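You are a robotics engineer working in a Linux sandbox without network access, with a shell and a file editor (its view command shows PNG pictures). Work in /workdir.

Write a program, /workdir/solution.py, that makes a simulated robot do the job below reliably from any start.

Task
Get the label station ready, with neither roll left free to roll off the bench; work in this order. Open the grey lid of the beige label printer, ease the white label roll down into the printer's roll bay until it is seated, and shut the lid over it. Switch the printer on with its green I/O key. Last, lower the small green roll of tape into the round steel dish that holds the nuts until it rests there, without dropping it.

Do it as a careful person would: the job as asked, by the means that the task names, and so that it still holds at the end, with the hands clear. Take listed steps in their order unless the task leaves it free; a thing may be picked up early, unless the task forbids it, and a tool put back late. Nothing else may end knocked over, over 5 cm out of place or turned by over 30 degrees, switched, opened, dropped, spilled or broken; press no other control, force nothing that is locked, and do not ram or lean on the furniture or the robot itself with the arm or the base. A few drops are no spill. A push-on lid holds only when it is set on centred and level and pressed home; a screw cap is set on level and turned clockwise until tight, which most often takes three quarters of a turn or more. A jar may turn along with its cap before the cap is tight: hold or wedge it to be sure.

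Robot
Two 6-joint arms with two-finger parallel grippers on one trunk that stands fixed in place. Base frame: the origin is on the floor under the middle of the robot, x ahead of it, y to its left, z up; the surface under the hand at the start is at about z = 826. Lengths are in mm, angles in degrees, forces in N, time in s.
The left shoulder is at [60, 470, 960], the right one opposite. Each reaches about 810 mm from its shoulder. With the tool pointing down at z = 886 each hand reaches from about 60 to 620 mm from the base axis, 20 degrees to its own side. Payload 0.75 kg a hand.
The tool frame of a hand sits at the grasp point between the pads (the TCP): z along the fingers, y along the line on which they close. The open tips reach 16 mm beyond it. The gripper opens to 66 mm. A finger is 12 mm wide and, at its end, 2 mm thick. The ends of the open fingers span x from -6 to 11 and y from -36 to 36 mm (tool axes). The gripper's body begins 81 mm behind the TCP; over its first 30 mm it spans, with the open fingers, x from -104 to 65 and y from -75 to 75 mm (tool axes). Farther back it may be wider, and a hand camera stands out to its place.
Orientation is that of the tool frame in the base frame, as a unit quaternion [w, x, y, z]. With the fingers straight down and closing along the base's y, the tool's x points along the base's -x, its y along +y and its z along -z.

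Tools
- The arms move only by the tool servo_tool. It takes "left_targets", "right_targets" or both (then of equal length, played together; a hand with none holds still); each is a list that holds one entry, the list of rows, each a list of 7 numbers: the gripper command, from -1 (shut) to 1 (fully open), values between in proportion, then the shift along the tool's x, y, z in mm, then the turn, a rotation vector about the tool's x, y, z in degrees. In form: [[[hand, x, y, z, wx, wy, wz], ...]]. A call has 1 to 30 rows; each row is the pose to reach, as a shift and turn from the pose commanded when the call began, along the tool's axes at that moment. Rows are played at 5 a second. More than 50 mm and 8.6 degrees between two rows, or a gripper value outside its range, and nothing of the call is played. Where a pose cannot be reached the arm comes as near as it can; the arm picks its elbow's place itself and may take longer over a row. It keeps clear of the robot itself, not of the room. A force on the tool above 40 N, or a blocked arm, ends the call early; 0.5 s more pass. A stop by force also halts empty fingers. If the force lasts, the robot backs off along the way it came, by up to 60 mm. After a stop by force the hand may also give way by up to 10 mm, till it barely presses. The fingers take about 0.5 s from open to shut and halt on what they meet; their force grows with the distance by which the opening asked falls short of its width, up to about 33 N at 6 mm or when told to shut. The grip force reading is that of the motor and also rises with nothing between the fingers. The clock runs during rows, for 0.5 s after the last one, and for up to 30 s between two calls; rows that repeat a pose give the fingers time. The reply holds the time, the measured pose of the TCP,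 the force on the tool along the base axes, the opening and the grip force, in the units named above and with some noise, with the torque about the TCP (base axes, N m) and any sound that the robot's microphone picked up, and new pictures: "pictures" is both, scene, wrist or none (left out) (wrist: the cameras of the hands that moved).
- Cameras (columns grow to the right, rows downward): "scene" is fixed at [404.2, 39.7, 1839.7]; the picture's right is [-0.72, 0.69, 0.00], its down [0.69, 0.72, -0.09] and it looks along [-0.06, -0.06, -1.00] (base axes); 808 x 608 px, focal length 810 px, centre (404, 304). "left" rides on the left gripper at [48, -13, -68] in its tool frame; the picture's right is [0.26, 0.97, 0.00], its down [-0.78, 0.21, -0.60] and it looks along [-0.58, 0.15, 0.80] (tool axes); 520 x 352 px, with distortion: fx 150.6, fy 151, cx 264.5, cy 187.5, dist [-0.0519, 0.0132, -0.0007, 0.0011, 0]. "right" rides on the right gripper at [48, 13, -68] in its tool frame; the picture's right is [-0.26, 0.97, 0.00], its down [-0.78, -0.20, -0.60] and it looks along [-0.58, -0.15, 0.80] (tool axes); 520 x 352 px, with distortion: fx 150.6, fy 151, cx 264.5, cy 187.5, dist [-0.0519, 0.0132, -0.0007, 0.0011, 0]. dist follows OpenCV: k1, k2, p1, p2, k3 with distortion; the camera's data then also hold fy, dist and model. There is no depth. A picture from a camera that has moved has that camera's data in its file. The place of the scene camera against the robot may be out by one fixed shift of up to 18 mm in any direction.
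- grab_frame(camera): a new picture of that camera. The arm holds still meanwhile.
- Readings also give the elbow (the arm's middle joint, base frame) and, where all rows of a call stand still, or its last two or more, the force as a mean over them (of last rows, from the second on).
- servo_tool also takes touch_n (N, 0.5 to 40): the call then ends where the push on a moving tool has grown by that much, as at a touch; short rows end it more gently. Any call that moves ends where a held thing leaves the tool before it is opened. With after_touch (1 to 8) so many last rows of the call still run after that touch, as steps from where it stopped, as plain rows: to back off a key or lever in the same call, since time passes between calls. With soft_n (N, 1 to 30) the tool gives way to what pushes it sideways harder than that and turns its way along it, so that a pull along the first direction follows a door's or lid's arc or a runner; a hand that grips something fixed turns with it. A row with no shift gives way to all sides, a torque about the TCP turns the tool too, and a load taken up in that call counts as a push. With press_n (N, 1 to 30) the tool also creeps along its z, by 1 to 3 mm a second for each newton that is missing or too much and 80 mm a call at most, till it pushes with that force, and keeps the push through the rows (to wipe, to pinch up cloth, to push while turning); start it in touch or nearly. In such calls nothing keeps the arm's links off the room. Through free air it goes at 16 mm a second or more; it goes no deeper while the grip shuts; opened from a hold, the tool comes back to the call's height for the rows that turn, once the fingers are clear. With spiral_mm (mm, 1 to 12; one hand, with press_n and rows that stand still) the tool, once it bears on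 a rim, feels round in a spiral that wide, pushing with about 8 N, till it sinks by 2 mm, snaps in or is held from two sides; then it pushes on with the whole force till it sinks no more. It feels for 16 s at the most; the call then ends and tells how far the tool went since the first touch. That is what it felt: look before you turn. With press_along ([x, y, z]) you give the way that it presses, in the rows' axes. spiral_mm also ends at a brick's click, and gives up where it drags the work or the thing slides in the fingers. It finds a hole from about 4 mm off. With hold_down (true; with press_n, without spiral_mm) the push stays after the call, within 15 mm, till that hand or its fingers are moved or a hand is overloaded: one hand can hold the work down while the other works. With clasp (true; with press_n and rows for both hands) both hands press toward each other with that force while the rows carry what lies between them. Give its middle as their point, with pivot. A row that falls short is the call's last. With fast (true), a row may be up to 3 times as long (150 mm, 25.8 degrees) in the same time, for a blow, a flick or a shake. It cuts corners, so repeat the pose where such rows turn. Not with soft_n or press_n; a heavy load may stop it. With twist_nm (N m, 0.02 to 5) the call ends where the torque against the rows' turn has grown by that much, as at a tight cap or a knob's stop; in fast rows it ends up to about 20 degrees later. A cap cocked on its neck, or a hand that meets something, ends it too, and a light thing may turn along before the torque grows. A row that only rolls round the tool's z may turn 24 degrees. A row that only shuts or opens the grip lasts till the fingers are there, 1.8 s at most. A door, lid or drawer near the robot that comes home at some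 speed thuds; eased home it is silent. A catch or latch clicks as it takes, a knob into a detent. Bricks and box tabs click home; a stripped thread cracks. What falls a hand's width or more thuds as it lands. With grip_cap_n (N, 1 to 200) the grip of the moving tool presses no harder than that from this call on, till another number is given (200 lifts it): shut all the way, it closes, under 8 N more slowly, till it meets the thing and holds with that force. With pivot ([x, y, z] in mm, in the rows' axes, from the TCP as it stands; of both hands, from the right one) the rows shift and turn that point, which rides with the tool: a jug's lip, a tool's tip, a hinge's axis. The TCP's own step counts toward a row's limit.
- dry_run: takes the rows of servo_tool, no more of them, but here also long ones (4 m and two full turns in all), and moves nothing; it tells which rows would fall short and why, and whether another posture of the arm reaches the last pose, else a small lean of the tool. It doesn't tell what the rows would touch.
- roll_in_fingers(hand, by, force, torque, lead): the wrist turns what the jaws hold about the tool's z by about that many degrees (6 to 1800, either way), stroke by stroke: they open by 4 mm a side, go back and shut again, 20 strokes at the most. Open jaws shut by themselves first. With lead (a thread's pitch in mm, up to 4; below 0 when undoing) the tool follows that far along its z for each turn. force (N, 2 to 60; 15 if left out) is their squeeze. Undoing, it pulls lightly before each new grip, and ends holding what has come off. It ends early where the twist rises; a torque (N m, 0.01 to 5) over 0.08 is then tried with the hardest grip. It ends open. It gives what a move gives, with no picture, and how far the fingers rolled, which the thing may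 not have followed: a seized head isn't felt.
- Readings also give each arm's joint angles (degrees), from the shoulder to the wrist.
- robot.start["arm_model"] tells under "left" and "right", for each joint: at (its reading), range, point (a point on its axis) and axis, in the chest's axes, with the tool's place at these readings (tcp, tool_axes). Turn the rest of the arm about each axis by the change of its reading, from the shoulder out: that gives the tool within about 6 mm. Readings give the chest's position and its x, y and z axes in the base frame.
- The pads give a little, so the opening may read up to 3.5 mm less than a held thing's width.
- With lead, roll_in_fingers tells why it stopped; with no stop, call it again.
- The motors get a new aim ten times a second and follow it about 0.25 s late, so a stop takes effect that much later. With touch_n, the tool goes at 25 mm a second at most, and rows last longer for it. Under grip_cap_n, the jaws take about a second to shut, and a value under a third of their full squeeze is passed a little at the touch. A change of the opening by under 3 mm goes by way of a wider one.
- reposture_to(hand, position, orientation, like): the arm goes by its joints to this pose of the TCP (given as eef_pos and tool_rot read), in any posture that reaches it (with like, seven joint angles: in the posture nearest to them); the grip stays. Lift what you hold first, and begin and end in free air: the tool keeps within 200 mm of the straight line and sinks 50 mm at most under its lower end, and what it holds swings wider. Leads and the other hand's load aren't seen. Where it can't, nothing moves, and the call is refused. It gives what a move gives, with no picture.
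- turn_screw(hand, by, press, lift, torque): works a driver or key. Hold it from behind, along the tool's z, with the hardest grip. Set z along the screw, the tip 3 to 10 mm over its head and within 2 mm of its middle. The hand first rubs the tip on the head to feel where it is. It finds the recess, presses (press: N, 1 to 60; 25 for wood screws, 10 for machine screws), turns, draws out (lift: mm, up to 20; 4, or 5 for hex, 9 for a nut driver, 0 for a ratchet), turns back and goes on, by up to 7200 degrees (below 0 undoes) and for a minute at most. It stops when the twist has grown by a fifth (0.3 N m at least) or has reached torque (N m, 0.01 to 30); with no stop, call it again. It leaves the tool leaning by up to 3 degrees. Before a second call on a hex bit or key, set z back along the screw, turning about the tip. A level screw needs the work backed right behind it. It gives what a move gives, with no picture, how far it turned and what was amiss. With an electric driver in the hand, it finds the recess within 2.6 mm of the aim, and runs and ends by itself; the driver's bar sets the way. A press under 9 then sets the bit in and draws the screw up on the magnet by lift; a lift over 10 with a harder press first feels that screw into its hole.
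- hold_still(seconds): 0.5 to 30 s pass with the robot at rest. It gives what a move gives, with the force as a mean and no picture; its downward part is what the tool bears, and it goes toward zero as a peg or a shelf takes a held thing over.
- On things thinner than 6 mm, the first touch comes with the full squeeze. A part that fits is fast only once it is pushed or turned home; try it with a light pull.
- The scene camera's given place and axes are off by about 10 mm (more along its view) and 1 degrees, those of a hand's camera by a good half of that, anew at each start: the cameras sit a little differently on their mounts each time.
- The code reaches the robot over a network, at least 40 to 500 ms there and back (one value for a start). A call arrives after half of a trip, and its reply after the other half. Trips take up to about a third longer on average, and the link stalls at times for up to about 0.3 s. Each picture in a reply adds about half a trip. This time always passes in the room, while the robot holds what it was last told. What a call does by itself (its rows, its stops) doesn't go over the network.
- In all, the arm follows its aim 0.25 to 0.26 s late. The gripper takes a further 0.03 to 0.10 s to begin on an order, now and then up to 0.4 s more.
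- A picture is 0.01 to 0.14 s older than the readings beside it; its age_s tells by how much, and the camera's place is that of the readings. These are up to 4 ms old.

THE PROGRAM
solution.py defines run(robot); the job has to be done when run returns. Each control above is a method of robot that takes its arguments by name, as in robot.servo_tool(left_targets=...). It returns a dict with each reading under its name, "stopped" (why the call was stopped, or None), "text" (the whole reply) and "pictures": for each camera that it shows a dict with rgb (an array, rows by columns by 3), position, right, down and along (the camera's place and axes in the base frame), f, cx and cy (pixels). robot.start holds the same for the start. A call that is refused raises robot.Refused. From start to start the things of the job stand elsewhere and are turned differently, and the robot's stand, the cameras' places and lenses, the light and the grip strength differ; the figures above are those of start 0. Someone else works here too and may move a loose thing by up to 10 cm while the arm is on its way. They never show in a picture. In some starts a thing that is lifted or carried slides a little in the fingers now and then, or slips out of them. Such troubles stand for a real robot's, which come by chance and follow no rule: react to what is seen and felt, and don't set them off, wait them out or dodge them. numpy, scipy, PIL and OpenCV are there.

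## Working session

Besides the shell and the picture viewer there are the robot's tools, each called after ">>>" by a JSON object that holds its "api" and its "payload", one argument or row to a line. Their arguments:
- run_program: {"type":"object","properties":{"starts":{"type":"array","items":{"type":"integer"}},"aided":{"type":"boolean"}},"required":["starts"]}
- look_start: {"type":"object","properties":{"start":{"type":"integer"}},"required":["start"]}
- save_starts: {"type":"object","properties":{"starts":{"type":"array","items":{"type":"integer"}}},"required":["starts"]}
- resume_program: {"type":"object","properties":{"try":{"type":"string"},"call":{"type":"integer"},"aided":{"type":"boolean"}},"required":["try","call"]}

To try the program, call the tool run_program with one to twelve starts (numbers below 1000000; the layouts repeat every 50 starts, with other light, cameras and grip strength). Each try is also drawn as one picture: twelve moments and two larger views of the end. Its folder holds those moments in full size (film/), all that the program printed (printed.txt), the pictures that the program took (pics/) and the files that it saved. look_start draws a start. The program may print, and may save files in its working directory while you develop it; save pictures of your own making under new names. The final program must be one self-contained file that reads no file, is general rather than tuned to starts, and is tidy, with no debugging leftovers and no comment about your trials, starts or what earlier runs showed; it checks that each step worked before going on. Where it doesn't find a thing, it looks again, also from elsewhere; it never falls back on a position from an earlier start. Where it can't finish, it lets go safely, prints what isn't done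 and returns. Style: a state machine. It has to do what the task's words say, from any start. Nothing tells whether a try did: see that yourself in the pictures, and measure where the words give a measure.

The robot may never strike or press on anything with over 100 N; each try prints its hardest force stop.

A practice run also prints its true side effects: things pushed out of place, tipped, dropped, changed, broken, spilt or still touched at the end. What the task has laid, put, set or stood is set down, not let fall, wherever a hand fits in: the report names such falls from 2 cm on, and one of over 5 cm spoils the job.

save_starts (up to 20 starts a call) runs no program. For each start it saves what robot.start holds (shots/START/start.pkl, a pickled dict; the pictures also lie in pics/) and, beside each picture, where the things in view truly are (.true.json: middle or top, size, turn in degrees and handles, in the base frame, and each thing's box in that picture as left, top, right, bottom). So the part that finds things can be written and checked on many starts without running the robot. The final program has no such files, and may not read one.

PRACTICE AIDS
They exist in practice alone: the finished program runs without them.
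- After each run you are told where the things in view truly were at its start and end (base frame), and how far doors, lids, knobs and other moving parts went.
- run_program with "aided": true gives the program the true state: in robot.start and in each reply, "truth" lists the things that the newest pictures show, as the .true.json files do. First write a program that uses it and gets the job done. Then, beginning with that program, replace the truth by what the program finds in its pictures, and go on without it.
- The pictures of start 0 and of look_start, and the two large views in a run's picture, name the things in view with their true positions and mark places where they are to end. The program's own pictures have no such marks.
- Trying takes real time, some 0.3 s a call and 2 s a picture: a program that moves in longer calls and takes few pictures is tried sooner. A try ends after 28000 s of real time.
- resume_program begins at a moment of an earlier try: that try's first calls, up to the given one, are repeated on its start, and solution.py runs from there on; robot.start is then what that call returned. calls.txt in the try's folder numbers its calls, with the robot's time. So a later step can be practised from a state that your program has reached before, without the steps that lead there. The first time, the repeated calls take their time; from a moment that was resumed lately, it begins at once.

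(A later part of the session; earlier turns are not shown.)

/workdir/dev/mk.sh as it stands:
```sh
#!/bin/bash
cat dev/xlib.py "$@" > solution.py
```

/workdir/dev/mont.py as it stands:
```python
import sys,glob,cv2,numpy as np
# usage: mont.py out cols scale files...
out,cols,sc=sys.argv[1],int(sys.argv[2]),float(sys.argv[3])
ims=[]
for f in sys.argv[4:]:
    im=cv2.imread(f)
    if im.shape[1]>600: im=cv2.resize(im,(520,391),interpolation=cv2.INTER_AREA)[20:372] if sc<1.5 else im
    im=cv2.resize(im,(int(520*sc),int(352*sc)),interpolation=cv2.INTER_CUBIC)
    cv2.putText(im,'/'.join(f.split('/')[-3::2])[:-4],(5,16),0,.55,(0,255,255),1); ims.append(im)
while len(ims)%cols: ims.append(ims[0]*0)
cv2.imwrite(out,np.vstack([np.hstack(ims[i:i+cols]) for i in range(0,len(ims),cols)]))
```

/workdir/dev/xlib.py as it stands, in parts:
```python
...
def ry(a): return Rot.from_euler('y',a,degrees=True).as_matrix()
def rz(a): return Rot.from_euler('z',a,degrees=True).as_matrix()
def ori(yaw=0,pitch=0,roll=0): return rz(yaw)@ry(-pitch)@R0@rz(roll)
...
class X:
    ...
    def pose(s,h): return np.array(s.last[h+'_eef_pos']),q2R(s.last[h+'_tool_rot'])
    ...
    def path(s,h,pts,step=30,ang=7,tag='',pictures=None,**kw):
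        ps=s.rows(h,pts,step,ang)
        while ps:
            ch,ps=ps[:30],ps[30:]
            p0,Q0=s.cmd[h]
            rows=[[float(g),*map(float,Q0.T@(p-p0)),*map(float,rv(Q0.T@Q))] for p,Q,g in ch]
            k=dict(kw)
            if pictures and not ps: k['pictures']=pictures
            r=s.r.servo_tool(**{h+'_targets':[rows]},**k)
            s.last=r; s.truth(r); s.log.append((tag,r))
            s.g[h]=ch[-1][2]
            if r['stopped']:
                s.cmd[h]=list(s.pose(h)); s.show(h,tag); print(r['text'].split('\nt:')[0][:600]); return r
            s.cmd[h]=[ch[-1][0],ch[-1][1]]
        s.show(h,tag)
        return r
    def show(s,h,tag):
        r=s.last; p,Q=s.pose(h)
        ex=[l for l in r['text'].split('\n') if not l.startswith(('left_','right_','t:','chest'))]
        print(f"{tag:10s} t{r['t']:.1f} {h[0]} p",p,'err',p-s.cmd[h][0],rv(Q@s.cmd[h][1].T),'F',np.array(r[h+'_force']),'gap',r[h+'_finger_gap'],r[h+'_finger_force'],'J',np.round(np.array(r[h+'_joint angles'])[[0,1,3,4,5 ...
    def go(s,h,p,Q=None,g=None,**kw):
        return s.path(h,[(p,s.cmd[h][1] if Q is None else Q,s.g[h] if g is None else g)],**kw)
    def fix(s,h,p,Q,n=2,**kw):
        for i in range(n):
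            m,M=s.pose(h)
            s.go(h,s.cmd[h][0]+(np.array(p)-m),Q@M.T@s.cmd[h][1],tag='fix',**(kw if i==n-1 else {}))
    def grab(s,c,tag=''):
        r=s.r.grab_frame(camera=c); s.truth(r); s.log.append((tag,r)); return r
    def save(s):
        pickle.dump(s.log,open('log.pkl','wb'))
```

View /workdir/dev/c.jpg

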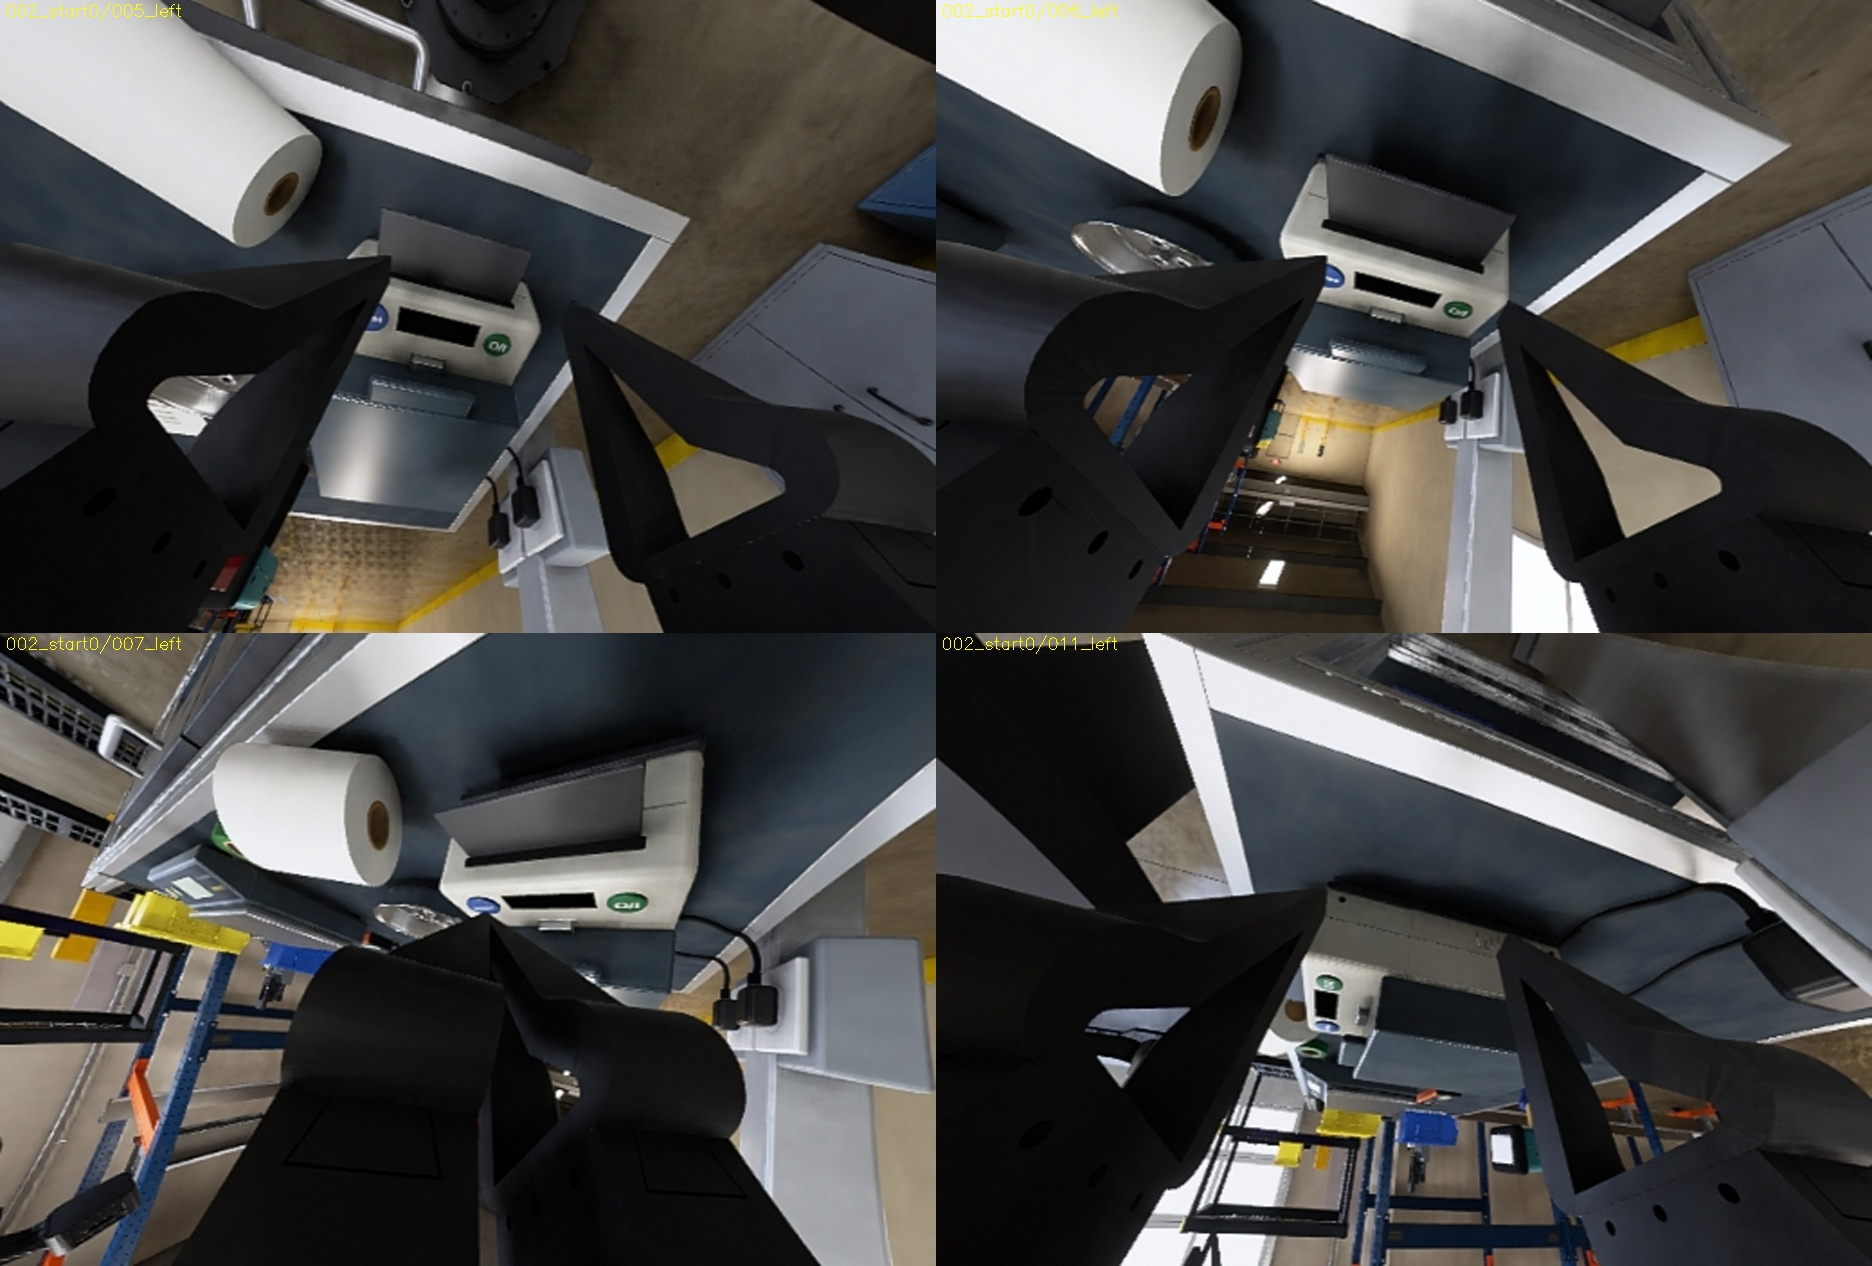

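View /workdir/runs/002_start0/film.png

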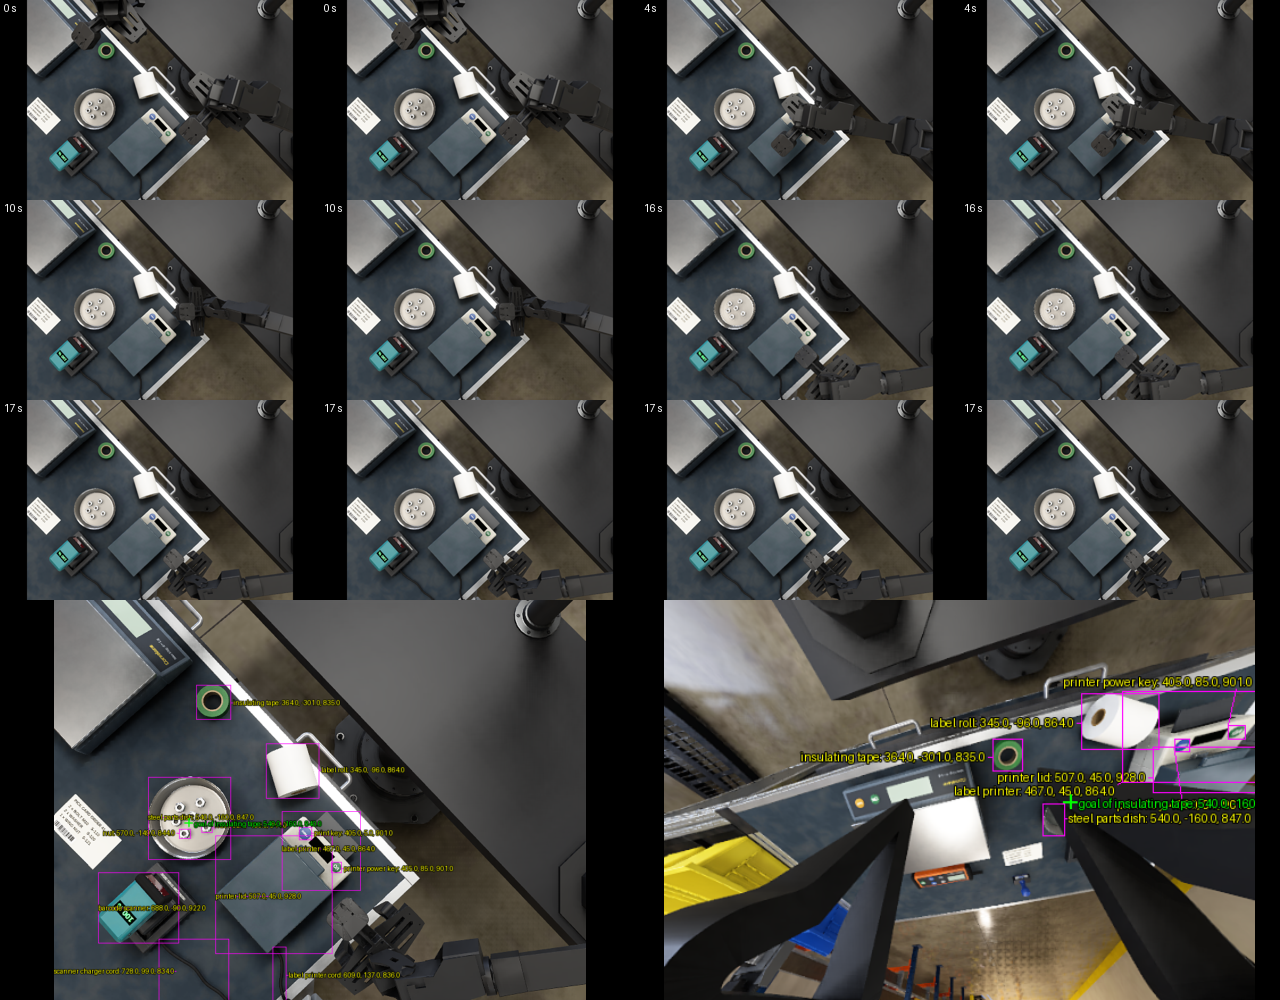

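```bash
cd /workdir && cat >> dev/xlib.py <<'E'
def ik(h,p,Q):
    """joint angles (j1,j2,j4,j5,j6,j7) and spare reach; right arm sign convention mirrored for left"""
    s=1 if h=='right' else -1
    W=np.array(p)-199.7*Q[:,2]-np.array([60,-470*s,960.])
    a=np.degrees(np.arctan2(W[1],W[0])); r=np.hypot(W[0],W[1]); d=np.linalg.norm(W)
    L1,L2=305.9,300.
    e=np.degrees(np.arccos(np.clip((d*d-L1*L1-L2*L2)/(2*L1*L2),-1,1)))
    up=np.degrees(np.arctan2(r,W[2]))-np.degrees(np.arctan2(L2*np.sin(np.radians(e)),L1+L2*np.cos(np.radians(e))))
    F=rz(a)@ry(up+e)
    M=F.T@Q
    j5,j6,j7=Rot.from_matrix(M).as_euler('ZYZ',degrees=True)
    return np.array([s*a,up-11.3,e+11.3,s*j5,j6,s*j7]),L1+L2-d
E
cat > dev/e2.py <<'E'
def run(robot):
    x=X(robot)
    t=x.T['label roll']; c=np.array(t['centre']); yaw=(t['yaw']+90)%180-90
    x.go('left',[280,330,1150],ori(),tag='park')
    Q=ori(yaw)
    x.go('right',c+[0,0,130],Q,tag='above',pictures='wrist')
    print(ik('right',*x.pose('right')))
    x.go('right',c+[0,0,55],Q,tag='above')
    x.fix('right',c+[0,0,55],Q,pictures='wrist')
    print(robot.dry_run(right_targets=[[[1,0,0,10,0,0,0]]])['text'])
    for i in range(4):
        x.go('right',x.cmd['right'][0]+[0,0,-8],step=4,tag='down',pictures='wrist' if i==3 else None)
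    x.go('right',x.cmd['right'][0],g=-1,tag='shut',pictures='wrist')
    x.go('right',x.cmd['right'][0]+[0,0,40],step=4,tag='lift',pictures='wrist')
    print(x.T['label roll'])
    for i in range(3):
        x.last=robot.hold_still(seconds=3); x.show('right','hold')
    x.grab('right');print(x.T['label roll'])
    x.save()
E
dev/mk.sh dev/e2.py
```

```text
(no output)
```

>>> {"api": "run_program", "payload": {
  "starts": [0],
  "aided": true
}}

```text
start 0: the program ran to its end; ended at 25 s after 16 calls; force stops 0; side effects: label roll is still touched; picture: runs/003_start0/film.png
truly, at the start (base frame, mm): printer lid middle [507.0, 45.0, 928.0], turned to -0.0 degrees (shut 0.0, open 105.0); label roll middle [345.0, -96.0, 864.0], turned -116.0 degrees; printer power key middle [405.0, 85.0, 901.0], slid to -0.0 (shut 0.0, open 2.0); insulating tape middle [364.0, -301.0, 835.0], turned 36.0 degrees; parts dish top [540.0, -160.0, 840.0], turned -90.0 degrees; print key middle [405.0, 5.0, 901.0], slid to -0.0 (shut 0.0, open 2.0); label printer middle [467.0, 45.0, 864.0], turned -90.0 degrees; nut middle [510.0, -172.0, 844.0], turned 25.0 degrees; nut middle [538.0, -163.0, 844.0], turned 2.0 degrees; nut middle [532.0, -130.0, 844.0], turned -21.0 degrees; nut middle [544.0, -191.0, 844.0], turned -90.0 degrees; steel parts dish middle [540.0, -160.0, 847.0], turned -90.0 degrees; nut middle [566.0, -176.0, 844.0], turned -67.0 degrees; nut middle [570.0, -149.0, 844.0], turned -44.0 degrees
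truly, at the end (base frame, mm): printer lid middle [507.0, 45.0, 928.0], turned to -0.0 degrees (shut 0.0, open 105.0); label roll middle [345.0, -95.0, 864.0], turned -117.0 degrees; printer power key middle [405.0, 85.0, 901.0], slid to -0.0 (shut 0.0, open 2.0); insulating tape middle [364.0, -301.0, 835.0], turned 36.0 degrees; parts dish top [540.0, -160.0, 840.0], turned -90.0 degrees; print key middle [405.0, 5.0, 901.0], slid to -0.0 (shut 0.0, open 2.0); nut middle [510.0, -172.0, 844.0], turned 25.0 degrees; label printer middle [467.0, 45.0, 864.0], turned -90.0 degrees; nut middle [532.0, -130.0, 844.0], turned -21.0 degrees; nut middle [538.0, -163.0, 844.0], turned 2.0 degrees; steel parts dish middle [540.0, -160.0, 847.0], turned -90.0 degrees; nut middle [544.0, -191.0, 844.0], turned -90.0 degrees; nut middle [570.0, -149.0, 844.0], turned -44.0 degrees; nut middle [566.0, -176.0, 844.0], turned -67.0 degrees; left bench drawer middle [456.0, -89.0, 679.0], slid to 0.0 (shut 0.0, open 360.0); scanner trigger middle [684.0, -90.0, 941.0], slid to -0.0 (shut 0.0, open 4.0)
truly, parts that move: printer lid turns from 0 (shut) to 105 (open) degrees: -0 at the start, -0 to -0 on the way, -0 at the end; printer power key slides from 0 (shut) to 2 (open) mm: -0 at the start, -0 to -0 on the way, -0 at the end; print key slides from 0 (shut) to 2 (open) mm: -0 at the start, -0 to -0 on the way, -0 at the end; left bench drawer slides from 0 (shut) to 360 (open) mm: 0 at the start, 0 to 0 on the way, 0 at the end; scanner trigger slides from 0 (shut) to 4 (open) mm: -0 at the start, -0 to -0 on the way, -0 at the end
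err [2. 0. 6.] [ 0.5 -0.6  0. ] F [3.  3.7 6.6] gap 66.1 0.1 J [ 52.  26.  83.   0.  71. -12.]  right joints allow a turn about the tool's z of: [180.0, -160.0]
down       t10.4 r p [344.7 -97.6 896.7] err [ 1.5 -0.2  6.6] [ 0.5 -0.6  0. ] F [2.2 2.5 6.8] gap 66.1 0.1 J [ 52.  27.  84.   0.  70. -12.]  right joints allow a turn about the tool's z of: [180.0, -160.0]
down       t11.3 r p [345.6 -96.2 895.5] err [ 2.4  1.2 13.4] [ 1.  -0.7  0.2] F [ 4.1  7.2 17.6] gap 66.1 0.2 J [ 52.  27.  84.   0.  69. -12.]  right joints allow a turn about the tool's z of: [180.0, -160.0]
shut       t12.3 r p [346.  -96.1 896. ] err [ 2.8  1.3 13.9] [ 1.2 -0.8  0.3] F [ 3.6  5.3 17.9] gap 64.9 29.5 J [ 52.  27.  84.   0.  69. -12.]  right joints allow a turn about the tool's z of: [180.0, -160.0]
lift       t14.6 r p [344.8 -96.9 915. ] err [0. 0. 0.] [0. 0. 0.] F [1.  1.8 3. ] gap 0.0 22.6 J [ 52.  26.  82.   0.  72. -12.] STOP stopped in row 9 (right hand): the held thing left the tool; the commanded pose is now the measured one right joints allow a turn about the tool's z of: [180.0, -160.0] | stopped in row 9 (right hand): the held thing left the tool; the commanded pose is now the measured one
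t: 14.6
left_eef_pos: [282.4, 330.7, 1146.4]
left_tool_rot: [-0.007, -0.001, 1.0, 0.001]
left_force: [-3.9, 0.6, -5.2]
left_ft_torque: [-0.07, -0.31, 0.06]
left_finger_gap: 66.2
left_finger_force: 0.0
left_joint angles: [31.7, -15.7, 0.0, 90.0, 0.4, 106.4, 32.0]
left_elbow: [37.7, 482.9, 1261.9]
right_eef_pos: [344.8, -96.9, 915.0]
right_tool_rot: [0.001, -0.531, 0.848, 0.003]
right_force: [1.0, 1.8, 3.0]
right_ft_torque: [-0.24, 0.35, -0.02]
right_finger_gap: 0.0
right_finger_force: 22.6
right_joint angles: [52.5, 25.5, 0.0, 82.1, 0.2, 72.3, -11.7]
right_elbow: [172.7, -325.9, 1205.0]
right j
{'name': 'label roll', 'centre': [344.0, -95.0, 864.0], 'size': [80.0, 76.0, 76.0], 'yaw': -117.0, 'tilt': 4, 'foot_top_z': [824.0, 904.0]}
hold       t18.2 r p [344.9 -96.9 915. ] err [0.1 0.  0. ] [0. 0. 0.] F [1.  1.9 1.4] gap 0.0 23.3 J [ 52.  25.  82.   0.  72. -12.]  
hold       t21.7 r p [345.  -96.9 915. ] err [0.2 0.  0. ] [-0.  -0.2 -0. ] F [1.  1.2 1.1] gap 0.0 23.0 J [ 52.  25.  82.   0.  72. -12.]  
hold       t25.3 r p [345.  -96.8 915. ] err [0.2 0.1 0. ] [-0.  -0.2 -0. ] F [1.4 1.4 1.3] gap 0.0 22.9 J [ 52.  25.  82.   0.  72. -12.]  
{'name': 'label roll', 'centre': [345.0, -95.0, 864.0], 'size': [80.0, 76.0, 76.0], 'yaw': -117.0, 'tilt': 4, 'foot_top_z': [824.0, 904.0]}
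```

```bash
cd /workdir && head -c 2500 runs/003_start0/printed.txt; python3 dev/mont.py dev/c.jpg 3 1.1 $(ls runs/003_start0/pics/*right.png | tail -6)
```

```text
park       t2.1 l p [ 283.7  329.  1147. ] err [ 3.7 -1.  -3. ] [ 0.   0.6 -0. ] F [10.7 -7.  10.9] gap 66.2 0.0 J [ 32. -15.  90.   0. 106.  32.]  left joints allow a turn about the tool's z of: [200.0, -140.0]
above      t4.7 r p [342.2 -99.  996.5] err [-2.8 -3.   2.5] [-0.4  0.  -0.7] F [-12.2 -15.6  -5. ] gap 66.1 0.1 J [ 53.  22.  72.  -0.  87. -11.]  right joints allow a turn about the tool's z of: [180.0, -160.0]
(array([ 52.8,  22. ,  71.7,  -0.2,  86.6, -10.5]), np.float64(82.29282633496848))
above      t5.9 r p [346.9 -94.5 925.4] err [1.9 1.5 6.4] [ 0.4 -0.6  0. ] F [1.3 3.9 6.4] gap 66.1 0.0 J [ 53.  25.  80.  -0.  74. -11.]  right joints allow a turn about the tool's z of: [180.0, -160.0]
fix        t6.7 r p [344.9 -96.1 917.5] err [1.8 1.4 4.9] [ 0.4 -0.7  0. ] F [1.6 3.6 6.2] gap 66.1 0.0 J [ 53.  26.  82.   0.  73. -11.]  right joints allow a turn about the tool's z of: [180.0, -160.0]
fix        t7.4 r p [345.4 -96.9 916.7] err [2.2 0.5 2.6] [ 0.5 -0.6  0. ] F [-5.4 -5.1  0.5] gap 66.1 0.0 J [ 52.  26.  82.   0.  73. -12.]  right joints allow a turn about the tool's z of: [180.0, -160.0]
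every row is in reach
down       t8.5 r p [345.2 -97.4 911.6] err [2.  0.  5.5] [ 0.5 -0.6  0. ] F [2.6 2.7 6.7] gap 66.1 0.0 J [ 52.  26.  82.   0.  72. -12.]  right joints allow a turn about the tool's z of: [180.0, -160.0]
down       t9.4 r p [345.2 -97.4 904.1] err [2. 0. 6.] [ 0.5 -0.6  0. ] F [3.  3.7 6.6] gap 66.1 0.1 J [ 52.  26.  83.   0.  71. -12.]  right joints allow a turn about the tool's z of: [180.0, -160.0]
down       t10.4 r p [344.7 -97.6 896.7] err [ 1.5 -0.2  6.6] [ 0.5 -0.6  0. ] F [2.2 2.5 6.8] gap 66.1 0.1 J [ 52.  27.  84.   0.  70. -12.]  right joints allow a turn about the tool's z of: [180.0, -160.0]
down       t11.3 r p [345.6 -96.2 895.5] err [ 2.4  1.2 13.4] [ 1.  -0.7  0.2] F [ 4.1  7.2 17.6] gap 66.1 0.2 J [ 52.  27.  84.   0.  69. -12.]  right joints allow a turn about the tool's z of: [180.0, -160.0]
shut       t12.3 r p [346.  -96.1 896. ] err [ 2.8  1.3 13.9] [ 1.2 -0.8  0.3] F [ 3.6  5.3 17.9] gap 64.9 29.5 J [ 52.  27.  84.   0.  69. -12.]  right joints allow a turn about the tool's z of: [180.0, -160.0]
lift       t14.6 r p [344.8 -96.9 915. ] err [0. 0. 0.] [0. 0. 0.] F [1.  1.8 3. ] gap 0.0 22.6 J [ 52.  26.  82.   0.  72. -12.] STOP stopped in row 9 (right hand): the held thing left the tool; the commanded pose is now the measured one right joints allow a turn about the tool's z of: [180.0, -160.0] | stopped in ro
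```

View /workdir/dev/c.jpg

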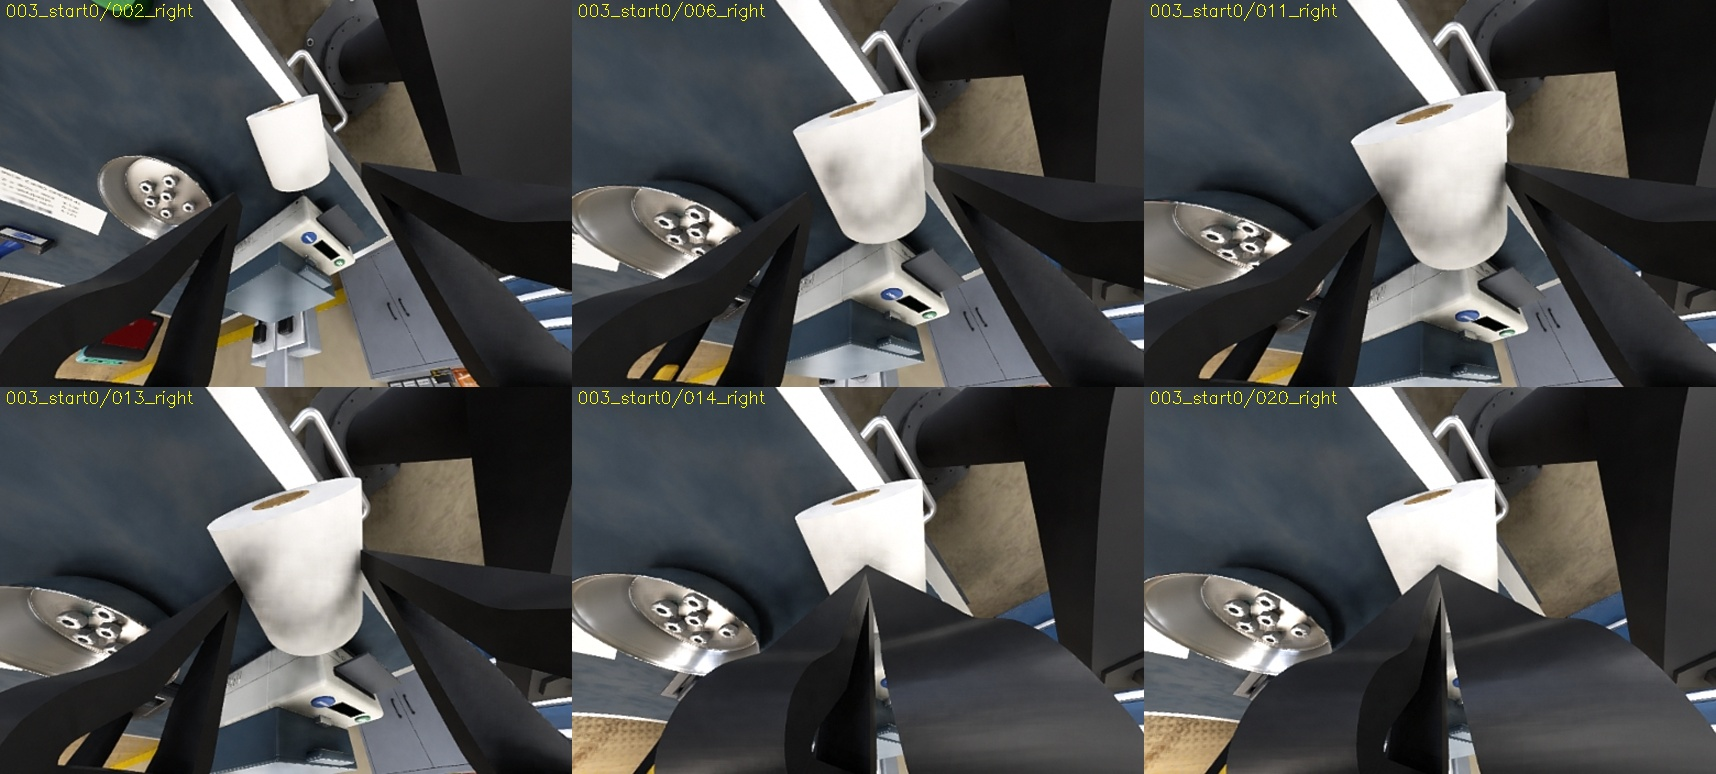

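```bash
cd /workdir && cat > dev/cam.py <<'E'
import numpy as np,cv2,pickle,json
np.set_printoptions(precision=1,suppress=True,linewidth=200)
def K(c): return np.array([[c['f'],0,c['cx']],[0,c.get('fy',c['f']),c['cy']],[0,0,1.]])
def RC(c): return np.array([c['right'],c['down'],c['along']],float)
def proj(c,P):
    q=(np.asarray(P,float)-np.array(c['position']))@RC(c).T
    x,y=q[...,0]/q[...,2],q[...,1]/q[...,2]
    if 'dist' in c:
        k1,k2,p1,p2,k3=c['dist']; r=x*x+y*y; d=1+k1*r+k2*r*r+k3*r**3
        x,y=x*d+2*p1*x*y+p2*(r+2*x*x),y*d+p1*(r+2*y*y)+2*p2*x*y
    return np.stack([c['f']*x+c['cx'],c.get('fy',c['f'])*y+c['cy']],-1)
def ortho(c,z,x0,x1,y0,y1,s=3):
    X,Y=np.meshgrid(np.arange(x1,x0,-1/s),np.arange(y1,y0,-1/s),indexing='ij')
    uv=proj(c,np.stack([X,Y,X*0+z],-1)).astype(np.float32)
    return cv2.remap(c['rgb'][:,:,::-1].copy(),uv[...,0],uv[...,1],cv2.INTER_CUBIC)
def truth(s):
    T={}
    for c in ['left','right','scene']:
        for t in json.load(open(f'shots/{s}/pics/000_{c}.true.json'))['things']: T[t['name']]=t
    return T
def start(s): return pickle.load(open(f'shots/{s}/start.pkl','rb'))
def loadpic(f):
    c=json.load(open(f[:-4]+'.json')); c['rgb']=cv2.imread(f)[:,:,::-1].copy(); return c
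E
python3 - <<'E'
import sys; sys.path.insert(0,'dev')
from cam import *
out=[]
for s in (0,7):
    c=start(s)['pictures']['scene']; T=truth(s); k=np.array(T['printer power key']['centre'])
    # shift the camera so the key falls on its true place
    b=T['printer power key']['box']; 
    im=c['rgb'].astype(float); u,v=(b[0]+b[2])/2,(b[1]+b[3])/2
    d=RC(c).T@np.array([(u-c['cx'])/c['f'],(v-c['cy'])/c['f'],1]); p=c['position']+d*(903-c['position'][2])/d[2]
    print(p-k); c['position']=c['position']-[*(p-k)[:2],0]
    for z in (903,953):
        o=ortho(c,z,k[0]-70,k[0]+200,k[1]-120,k[1]+40,3)
        for t in range(0,270,10): cv2.line(o,(0,t*3),(10 if t%50 else 30,t*3),(0,255,255)); 
        for t in range(0,160,10): cv2.line(o,(t*3,0),(t*3,10 if t%50 else 30),(0,255,255)); 
        out.append(o)
cv2.imwrite('dev/c.jpg',np.hstack(out))
E
```

```text
[ 2.  -1.5  2. ]
[-23.7  -6.1   2. ]
```

View /workdir/dev/c.jpg

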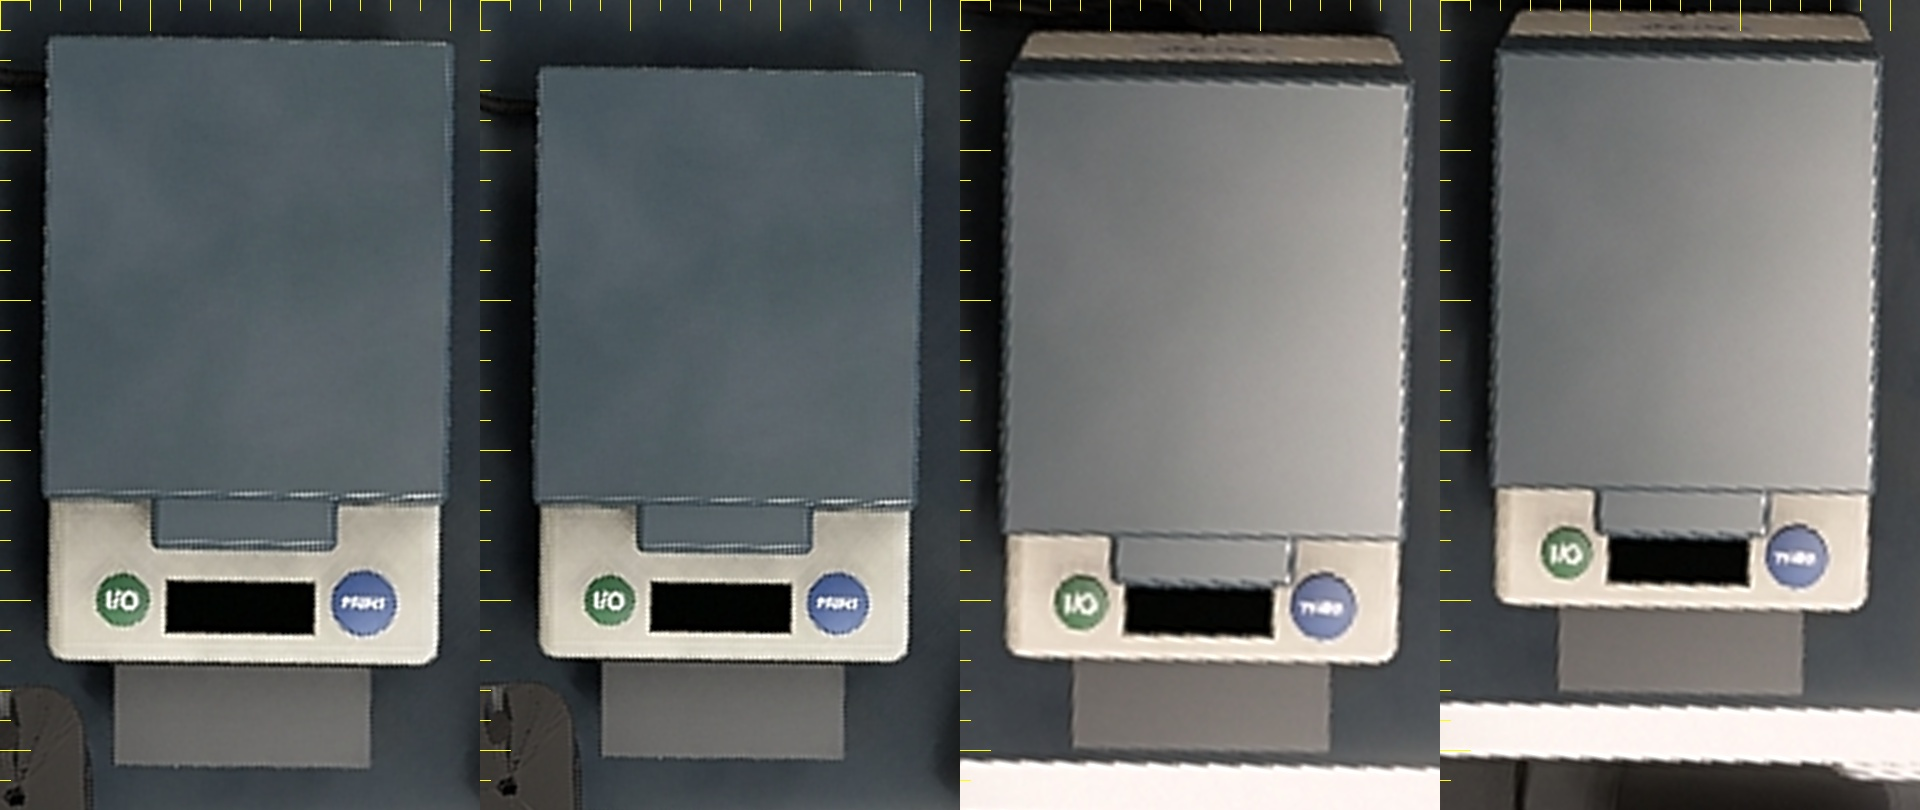

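```bash
cd /workdir && python3 - <<'E'
s=open('dev/xlib.py').read()
s=s.replace("ex=[l for l in r['text'].split('\\n') if not l.startswith(('left_','right_','t:','chest'))]","ex=[l for l in r['text'].split('\\n') if not l.startswith(('left_','right_','t:','chest')) and 'joints allow' not in l]")
s=s.replace("; print(r['text'].split('\\nt:')[0][:600]); return r","; return r").replace("'STOP '+str(r['stopped']) if r['stopped'] else '',","")
s+='''
def tcp(tip,Q,d=15): return np.array(tip)-Q[:,2]*d
'''
open('dev/xlib.py','w').write(s)
E
cat > dev/e3.py <<'E'
def run(robot):
    x=X(robot); L='left'
    H=np.array(x.T['printer lid']['pivot'])
    x.go('right',[280,-380,1150],ori(),tag='park')
    def at(th,u=-153,v=16):
        Q=ori(-30,80-th*.15); return tcp(H+ry(th)@[u,0,v],Q),Q
    p,Q=at(0,-200,80); x.go(L,p,Q,g=-1,tag='pre')
    p,Q=at(0,-190); x.go(L,p,Q,tag='pre'); x.fix(L,p,Q,1,pictures='wrist')
    x.go(L,x.cmd[L][0]+[37,0,0],step=8,tag='in',pictures='wrist')
    off=x.cmd[L][0]-at(0)[0]
    for ths in ([2,4,6,8],[10,12,15],[20,25,30],[35,40,45]):
        x.path(L,[(at(t)[0]+off,at(t)[1],-1) for t in ths],step=8,tag='arc',pictures='wrist'); print(x.T['printer lid']['now'])
    x.path(L,[(at(t)[0]+off,at(t)[1],-1) for t in (40,35,30)],step=8,tag='back',pictures='wrist'); print(x.T['printer lid']['now'])
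    for ths in (range(35,61,5),(65,70),(75,80),(85,90),(95,100)):
        x.path(L,[(at(t)[0]+off,at(t)[1],-1) for t in ths],step=8,tag='arc',pictures='wrist'); print(x.T['printer lid']['now'])
    Q=ori(-30,40)
    x.go(L,H+[-130,20,110],Q,g=1,tag='look',pictures='both'); print(x.T['printer lid'],x.T.get("printer's roll bay"))
    x.go(L,H+[-100,20,50],ori(-30,20),g=1,tag='look',pictures='wrist')
    x.go(L,H+[-100,40,50],ori(-80,25),g=1,tag='look',pictures='wrist')
    x.go(L,[280,330,1150],ori(),tag='park',pictures='scene')
    x.save()
E
dev/mk.sh dev/e3.py
```

```text
(no output)
```

>>> {"api": "run_program", "payload": {
  "starts": [0],
  "aided": true
}}

```text
start 0: the program ran to its end; ended at 35 s after 19 calls; force stops 0; side effects: none; picture: runs/004_start0/film.png
truly, at the start (base frame, mm): printer lid middle [507.0, 45.0, 928.0], turned to -0.0 degrees (shut 0.0, open 105.0); label roll middle [345.0, -96.0, 864.0], turned -116.0 degrees; printer power key middle [405.0, 85.0, 901.0], slid to -0.0 (shut 0.0, open 2.0); insulating tape middle [364.0, -301.0, 835.0], turned 36.0 degrees; parts dish top [540.0, -160.0, 840.0], turned -90.0 degrees; print key middle [405.0, 5.0, 901.0], slid to -0.0 (shut 0.0, open 2.0); label printer middle [467.0, 45.0, 864.0], turned -90.0 degrees; nut middle [510.0, -172.0, 844.0], turned 25.0 degrees; nut middle [538.0, -163.0, 844.0], turned 2.0 degrees; nut middle [532.0, -130.0, 844.0], turned -21.0 degrees; nut middle [544.0, -191.0, 844.0], turned -90.0 degrees; steel parts dish middle [540.0, -160.0, 847.0], turned -90.0 degrees; nut middle [566.0, -176.0, 844.0], turned -67.0 degrees; nut middle [570.0, -149.0, 844.0], turned -44.0 degrees
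truly, at the end (base frame, mm): printer lid middle [625.0, 45.0, 975.0], turned to 100.8 degrees (shut 0.0, open 105.0); label roll middle [345.0, -96.0, 864.0], turned -116.0 degrees; printer's roll bay top [508.0, 44.0, 838.0], turned -90.0 degrees; printer power key middle [405.0, 84.0, 901.0], slid to -0.0 (shut 0.0, open 2.0); insulating tape middle [364.0, -301.0, 835.0], turned 36.0 degrees; parts dish top [540.0, -160.0, 840.0], turned -90.0 degrees; scale power key middle [372.0, -610.0, 869.0], slid to -0.0 (shut 0.0, open 2.0); parts scale middle [475.0, -535.0, 863.0], turned -90.0 degrees; tare key middle [372.0, -650.0, 869.0], slid to -0.0 (shut 0.0, open 2.0); print key middle [405.0, 4.0, 901.0], slid to -0.0 (shut 0.0, open 2.0); nut middle [510.0, -172.0, 844.0], turned 25.0 degrees; label printer middle [467.0, 44.0, 864.0], turned -90.0 degrees; nut middle [544.0, -191.0, 844.0], turned -90.0 degrees
truly, parts that move: printer lid turns from 0 (shut) to 105 (open) degrees: -0 at the start, -0 to 100.8 on the way, 100.8 at the end; printer power key slides from 0 (shut) to 2 (open) mm: -0 at the start, -0 to -0 on the way, -0 at the end; print key slides from 0 (shut) to 2 (open) mm: -0 at the start, -0 to -0 on the way, -0 at the end; scale power key slides from 0 (shut) to 2 (open) mm: -0 at the start, -0 to -0 on the way, -0 at the end; tare key slides from 0 (shut) to 2 (open) mm: -0 at the start, -0 to -0 on the way, -0 at the end; left bench drawer slides from 0 (shut) to 360 (open) mm: 0 at the start, 0 to 0 on the way, 0 at the end; scanner trigger slides from 0 (shut) to 4 (open) mm: -0 at the start, -0 to -0 on the way, -0 at the end
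 158.] 
arc        t10.2 l p [418.   55.4 919.3] err [ -4.1   1.1 -17. ] [ 1.3  1.  -0.1] F [ -2.4   2.9 -11. ] gap 0.0 25.8 J [  59.   27.  116. -139.   46.  155.] 
-0.0
arc        t11.6 l p [422.7  55.  933.4] err [ -5.1   0.7 -21. ] [ 1.6  1.2 -0.3] F [ -5.6   3.8 -12.4] gap 0.0 25.5 J [  58.   24.  115. -137.   42.  152.] 
0.2
arc        t13.5 l p [442.4  52.1 972. ] err [ -4.6  -2.1 -18.3] [ 1.3  1.  -0.6] F [ -3.8   1.6 -10.3] gap 0.0 25.6 J [  56.   20.  110. -130.   33.  142.] 
16.9
arc        t15.3 l p [ 468.4   49.1 1011.5] err [-6.4 -5.1 -8.5] [ 0.3  0.7 -0.5] F [-10.6   5.1  -3.2] gap 0.0 25.7 J [  53.   18.  103. -119.   24.  128.] 
34.2
back       t17.1 l p [449.1  53.6 998.5] err [ 2.1 -0.6  8.2] [-0.8 -0.2  0.1] F [ 2.9 -3.4  5.8] gap 0.0 25.9 J [  55.   18.  109. -129.   32.  141.] 
28.4
arc        t20.1 l p [ 505.6   53.4 1044.9] err [-3.6 -0.7  3.3] [-0.2  0.  -0.2] F [-13.   10.9   1.2] gap 0.0 25.6 J [ 49.  18.  94. -99.  18. 106.] 
51.0
arc        t21.5 l p [ 530.2   53.2 1056.3] err [-4.4 -0.8  5.6] [-0.3 -0.2 -0.5] F [-12.8  11.3   2.5] gap 0.0 25.7 J [ 46.  21.  88. -81.  15.  86.] 
61.4
arc        t22.9 l p [ 556.7   54.3 1062.9] err [-4.6  0.4  7.6] [-0.6 -0.2 -0.6] F [-12.3  12.6   3. ] gap 0.0 25.7 J [ 44.  24.  81. -58.  14.  63.] 
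71.9
arc        t24.2 l p [ 582.3   52.7 1066.1] err [-5.9 -1.2 10.9] [-1.1 -0.6 -0.5] F [-13.8  13.2   1.4] gap 0.0 25.5 J [ 42.  28.  73. -40.  16.  44.] 
81.8
arc        t25.6 l p [ 608.8   52.1 1066. ] err [-5.9 -1.7 15.6] [-1.6 -0.8 -0.5] F [-15.2  12.1   1.4] gap 0.0 26.0 J [ 40.  32.  65. -26.  19.  29.] 
92.0
look       t27.5 l p [ 455.    64.8 1002.4] err [  0.   -0.2 -10.6] [ 0.8  0.5 -0.3] F [ 12.5 -15.6   0.6] gap 65.9 0.1 J [ 50.  19.  84. -20.  42.  30.] 
{'name': 'printer lid', 'centre': [625.0, 45.0, 975.0], 'handles': [[645.0, 45.0, 1052.0]], 'moves': 'turns', 'axis': [-0.01, 1.0, 0.0], 'pivot': [585.0, 45.0, 903.0], 'now': 100.8, 'shut_open': [0.0, 105.0]} {'name': "printer's roll bay", 'top': [508.0, 44.0, 838.0], 'size': [92.0, 104.0], 'yaw': -90.0}
look       t29.0 l p [480.2  66.9 959.2] err [-4.8  1.9  6.2] [-0.5 -0.  -0.1] F [-18.1  17.1  -5.6] gap 65.9 0.0 J [46. 34. 62. -5. 65. 17.] 
look       t31.3 l p [482.   85.9 939.7] err [ -3.    0.9 -13.3] [0.5 1.3 0.3] F [-9.6  6.4 -6.7] gap 65.9 0.1 J [ 36.  34.  67.  19.  63. -49.] 
park       t34.5 l p [ 282.8  328.6 1141.7] err [ 2.8 -1.4 -8.3] [-0.2  1.3 -0.6] F [ 0.5 -0.6 -9.7] gap 65.9 0.0 J [ 32. -16.  91.   1. 106.  31.]
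```

```bash
cd /workdir && head -6 runs/004_start0/printed.txt; python3 dev/mont.py dev/c.jpg 2 1.7 $(ls runs/004_start0/pics/*left.png | tail -3) $(ls runs/004_start0/pics/*left.png | sed -n 3p); python3 - <<'E'
import sys,glob; sys.path.insert(0,'dev')
from cam import *
c=loadpic(sorted(glob.glob('runs/004_start0/pics/*scene.png'))[-1]); c['position']=np.array(c['position'])-[2,-1.5,0]
k=np.array([405,85,901]); out=[]
for z in (903,838):
    o=ortho(c,z,k[0]-70,k[0]+300,k[1]-120,k[1]+40,3)
    for t in range(0,370,10): cv2.line(o,(0,t*3),(10 if t%50 else 30,t*3),(0,255,255)); 
    for t in range(0,160,10): cv2.line(o,(t*3,0),(t*3,10 if t%50 else 30),(0,255,255)); 
    out.append(o)
cv2.imwrite('dev/c2.jpg',np.hstack(out))
E
```

```text
park       t1.9 r p [ 282.8 -377.4 1149.1] err [ 2.8  2.6 -0.9] [ 0.1  0.2 -0.1] F [ 9.1  4.6 10.6] gap 66.1 0.1 J [ 22. -20.  93.   0. 107.  23.] 
pre        t5.1 l p [372.3  51.3 996.9] err [ 0.1 -1.1 11.3] [-0.9  0.2  0. ] F [ 1.1 -4.   5.9] gap 0.0 25.1 J [  66.   14.  119. -126.   46.  144.] 
pre        t6.5 l p [383.1  50.4 928.4] err [ 0.9 -2.   6.8] [-0.5 -0.1 -0.3] F [-1.9  1.2  6.1] gap 0.0 25.7 J [  64.   25.  120. -136.   52.  156.] 
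fix        t7.2 l p [383.9  51.8 922.5] err [ 2.6 -2.6  7.7] [-0.7 -0.2 -0.2] F [ 1.3 -1.4  5.4] gap 0.0 25.8 J [  64.   26.  120. -136.   53.  156.] 
in         t8.8 l p [416.5  56.8 918.8] err [-1.8  2.4  4. ] [-0.2 -0.  -0.1] F [-9.1 11.2  4.7] gap 0.0 25.9 J [  60.   28.  117. -140.   50.  158.] 
arc        t10.2 l p [418.   55.4 919.3] err [ -4.1   1.1 -17. ] [ 1.3  1.  -0.1] F [ -2.4   2.9 -11. ] gap 0.0 25.8 J [  59.   27.  116. -139.   46.  155.] 
```

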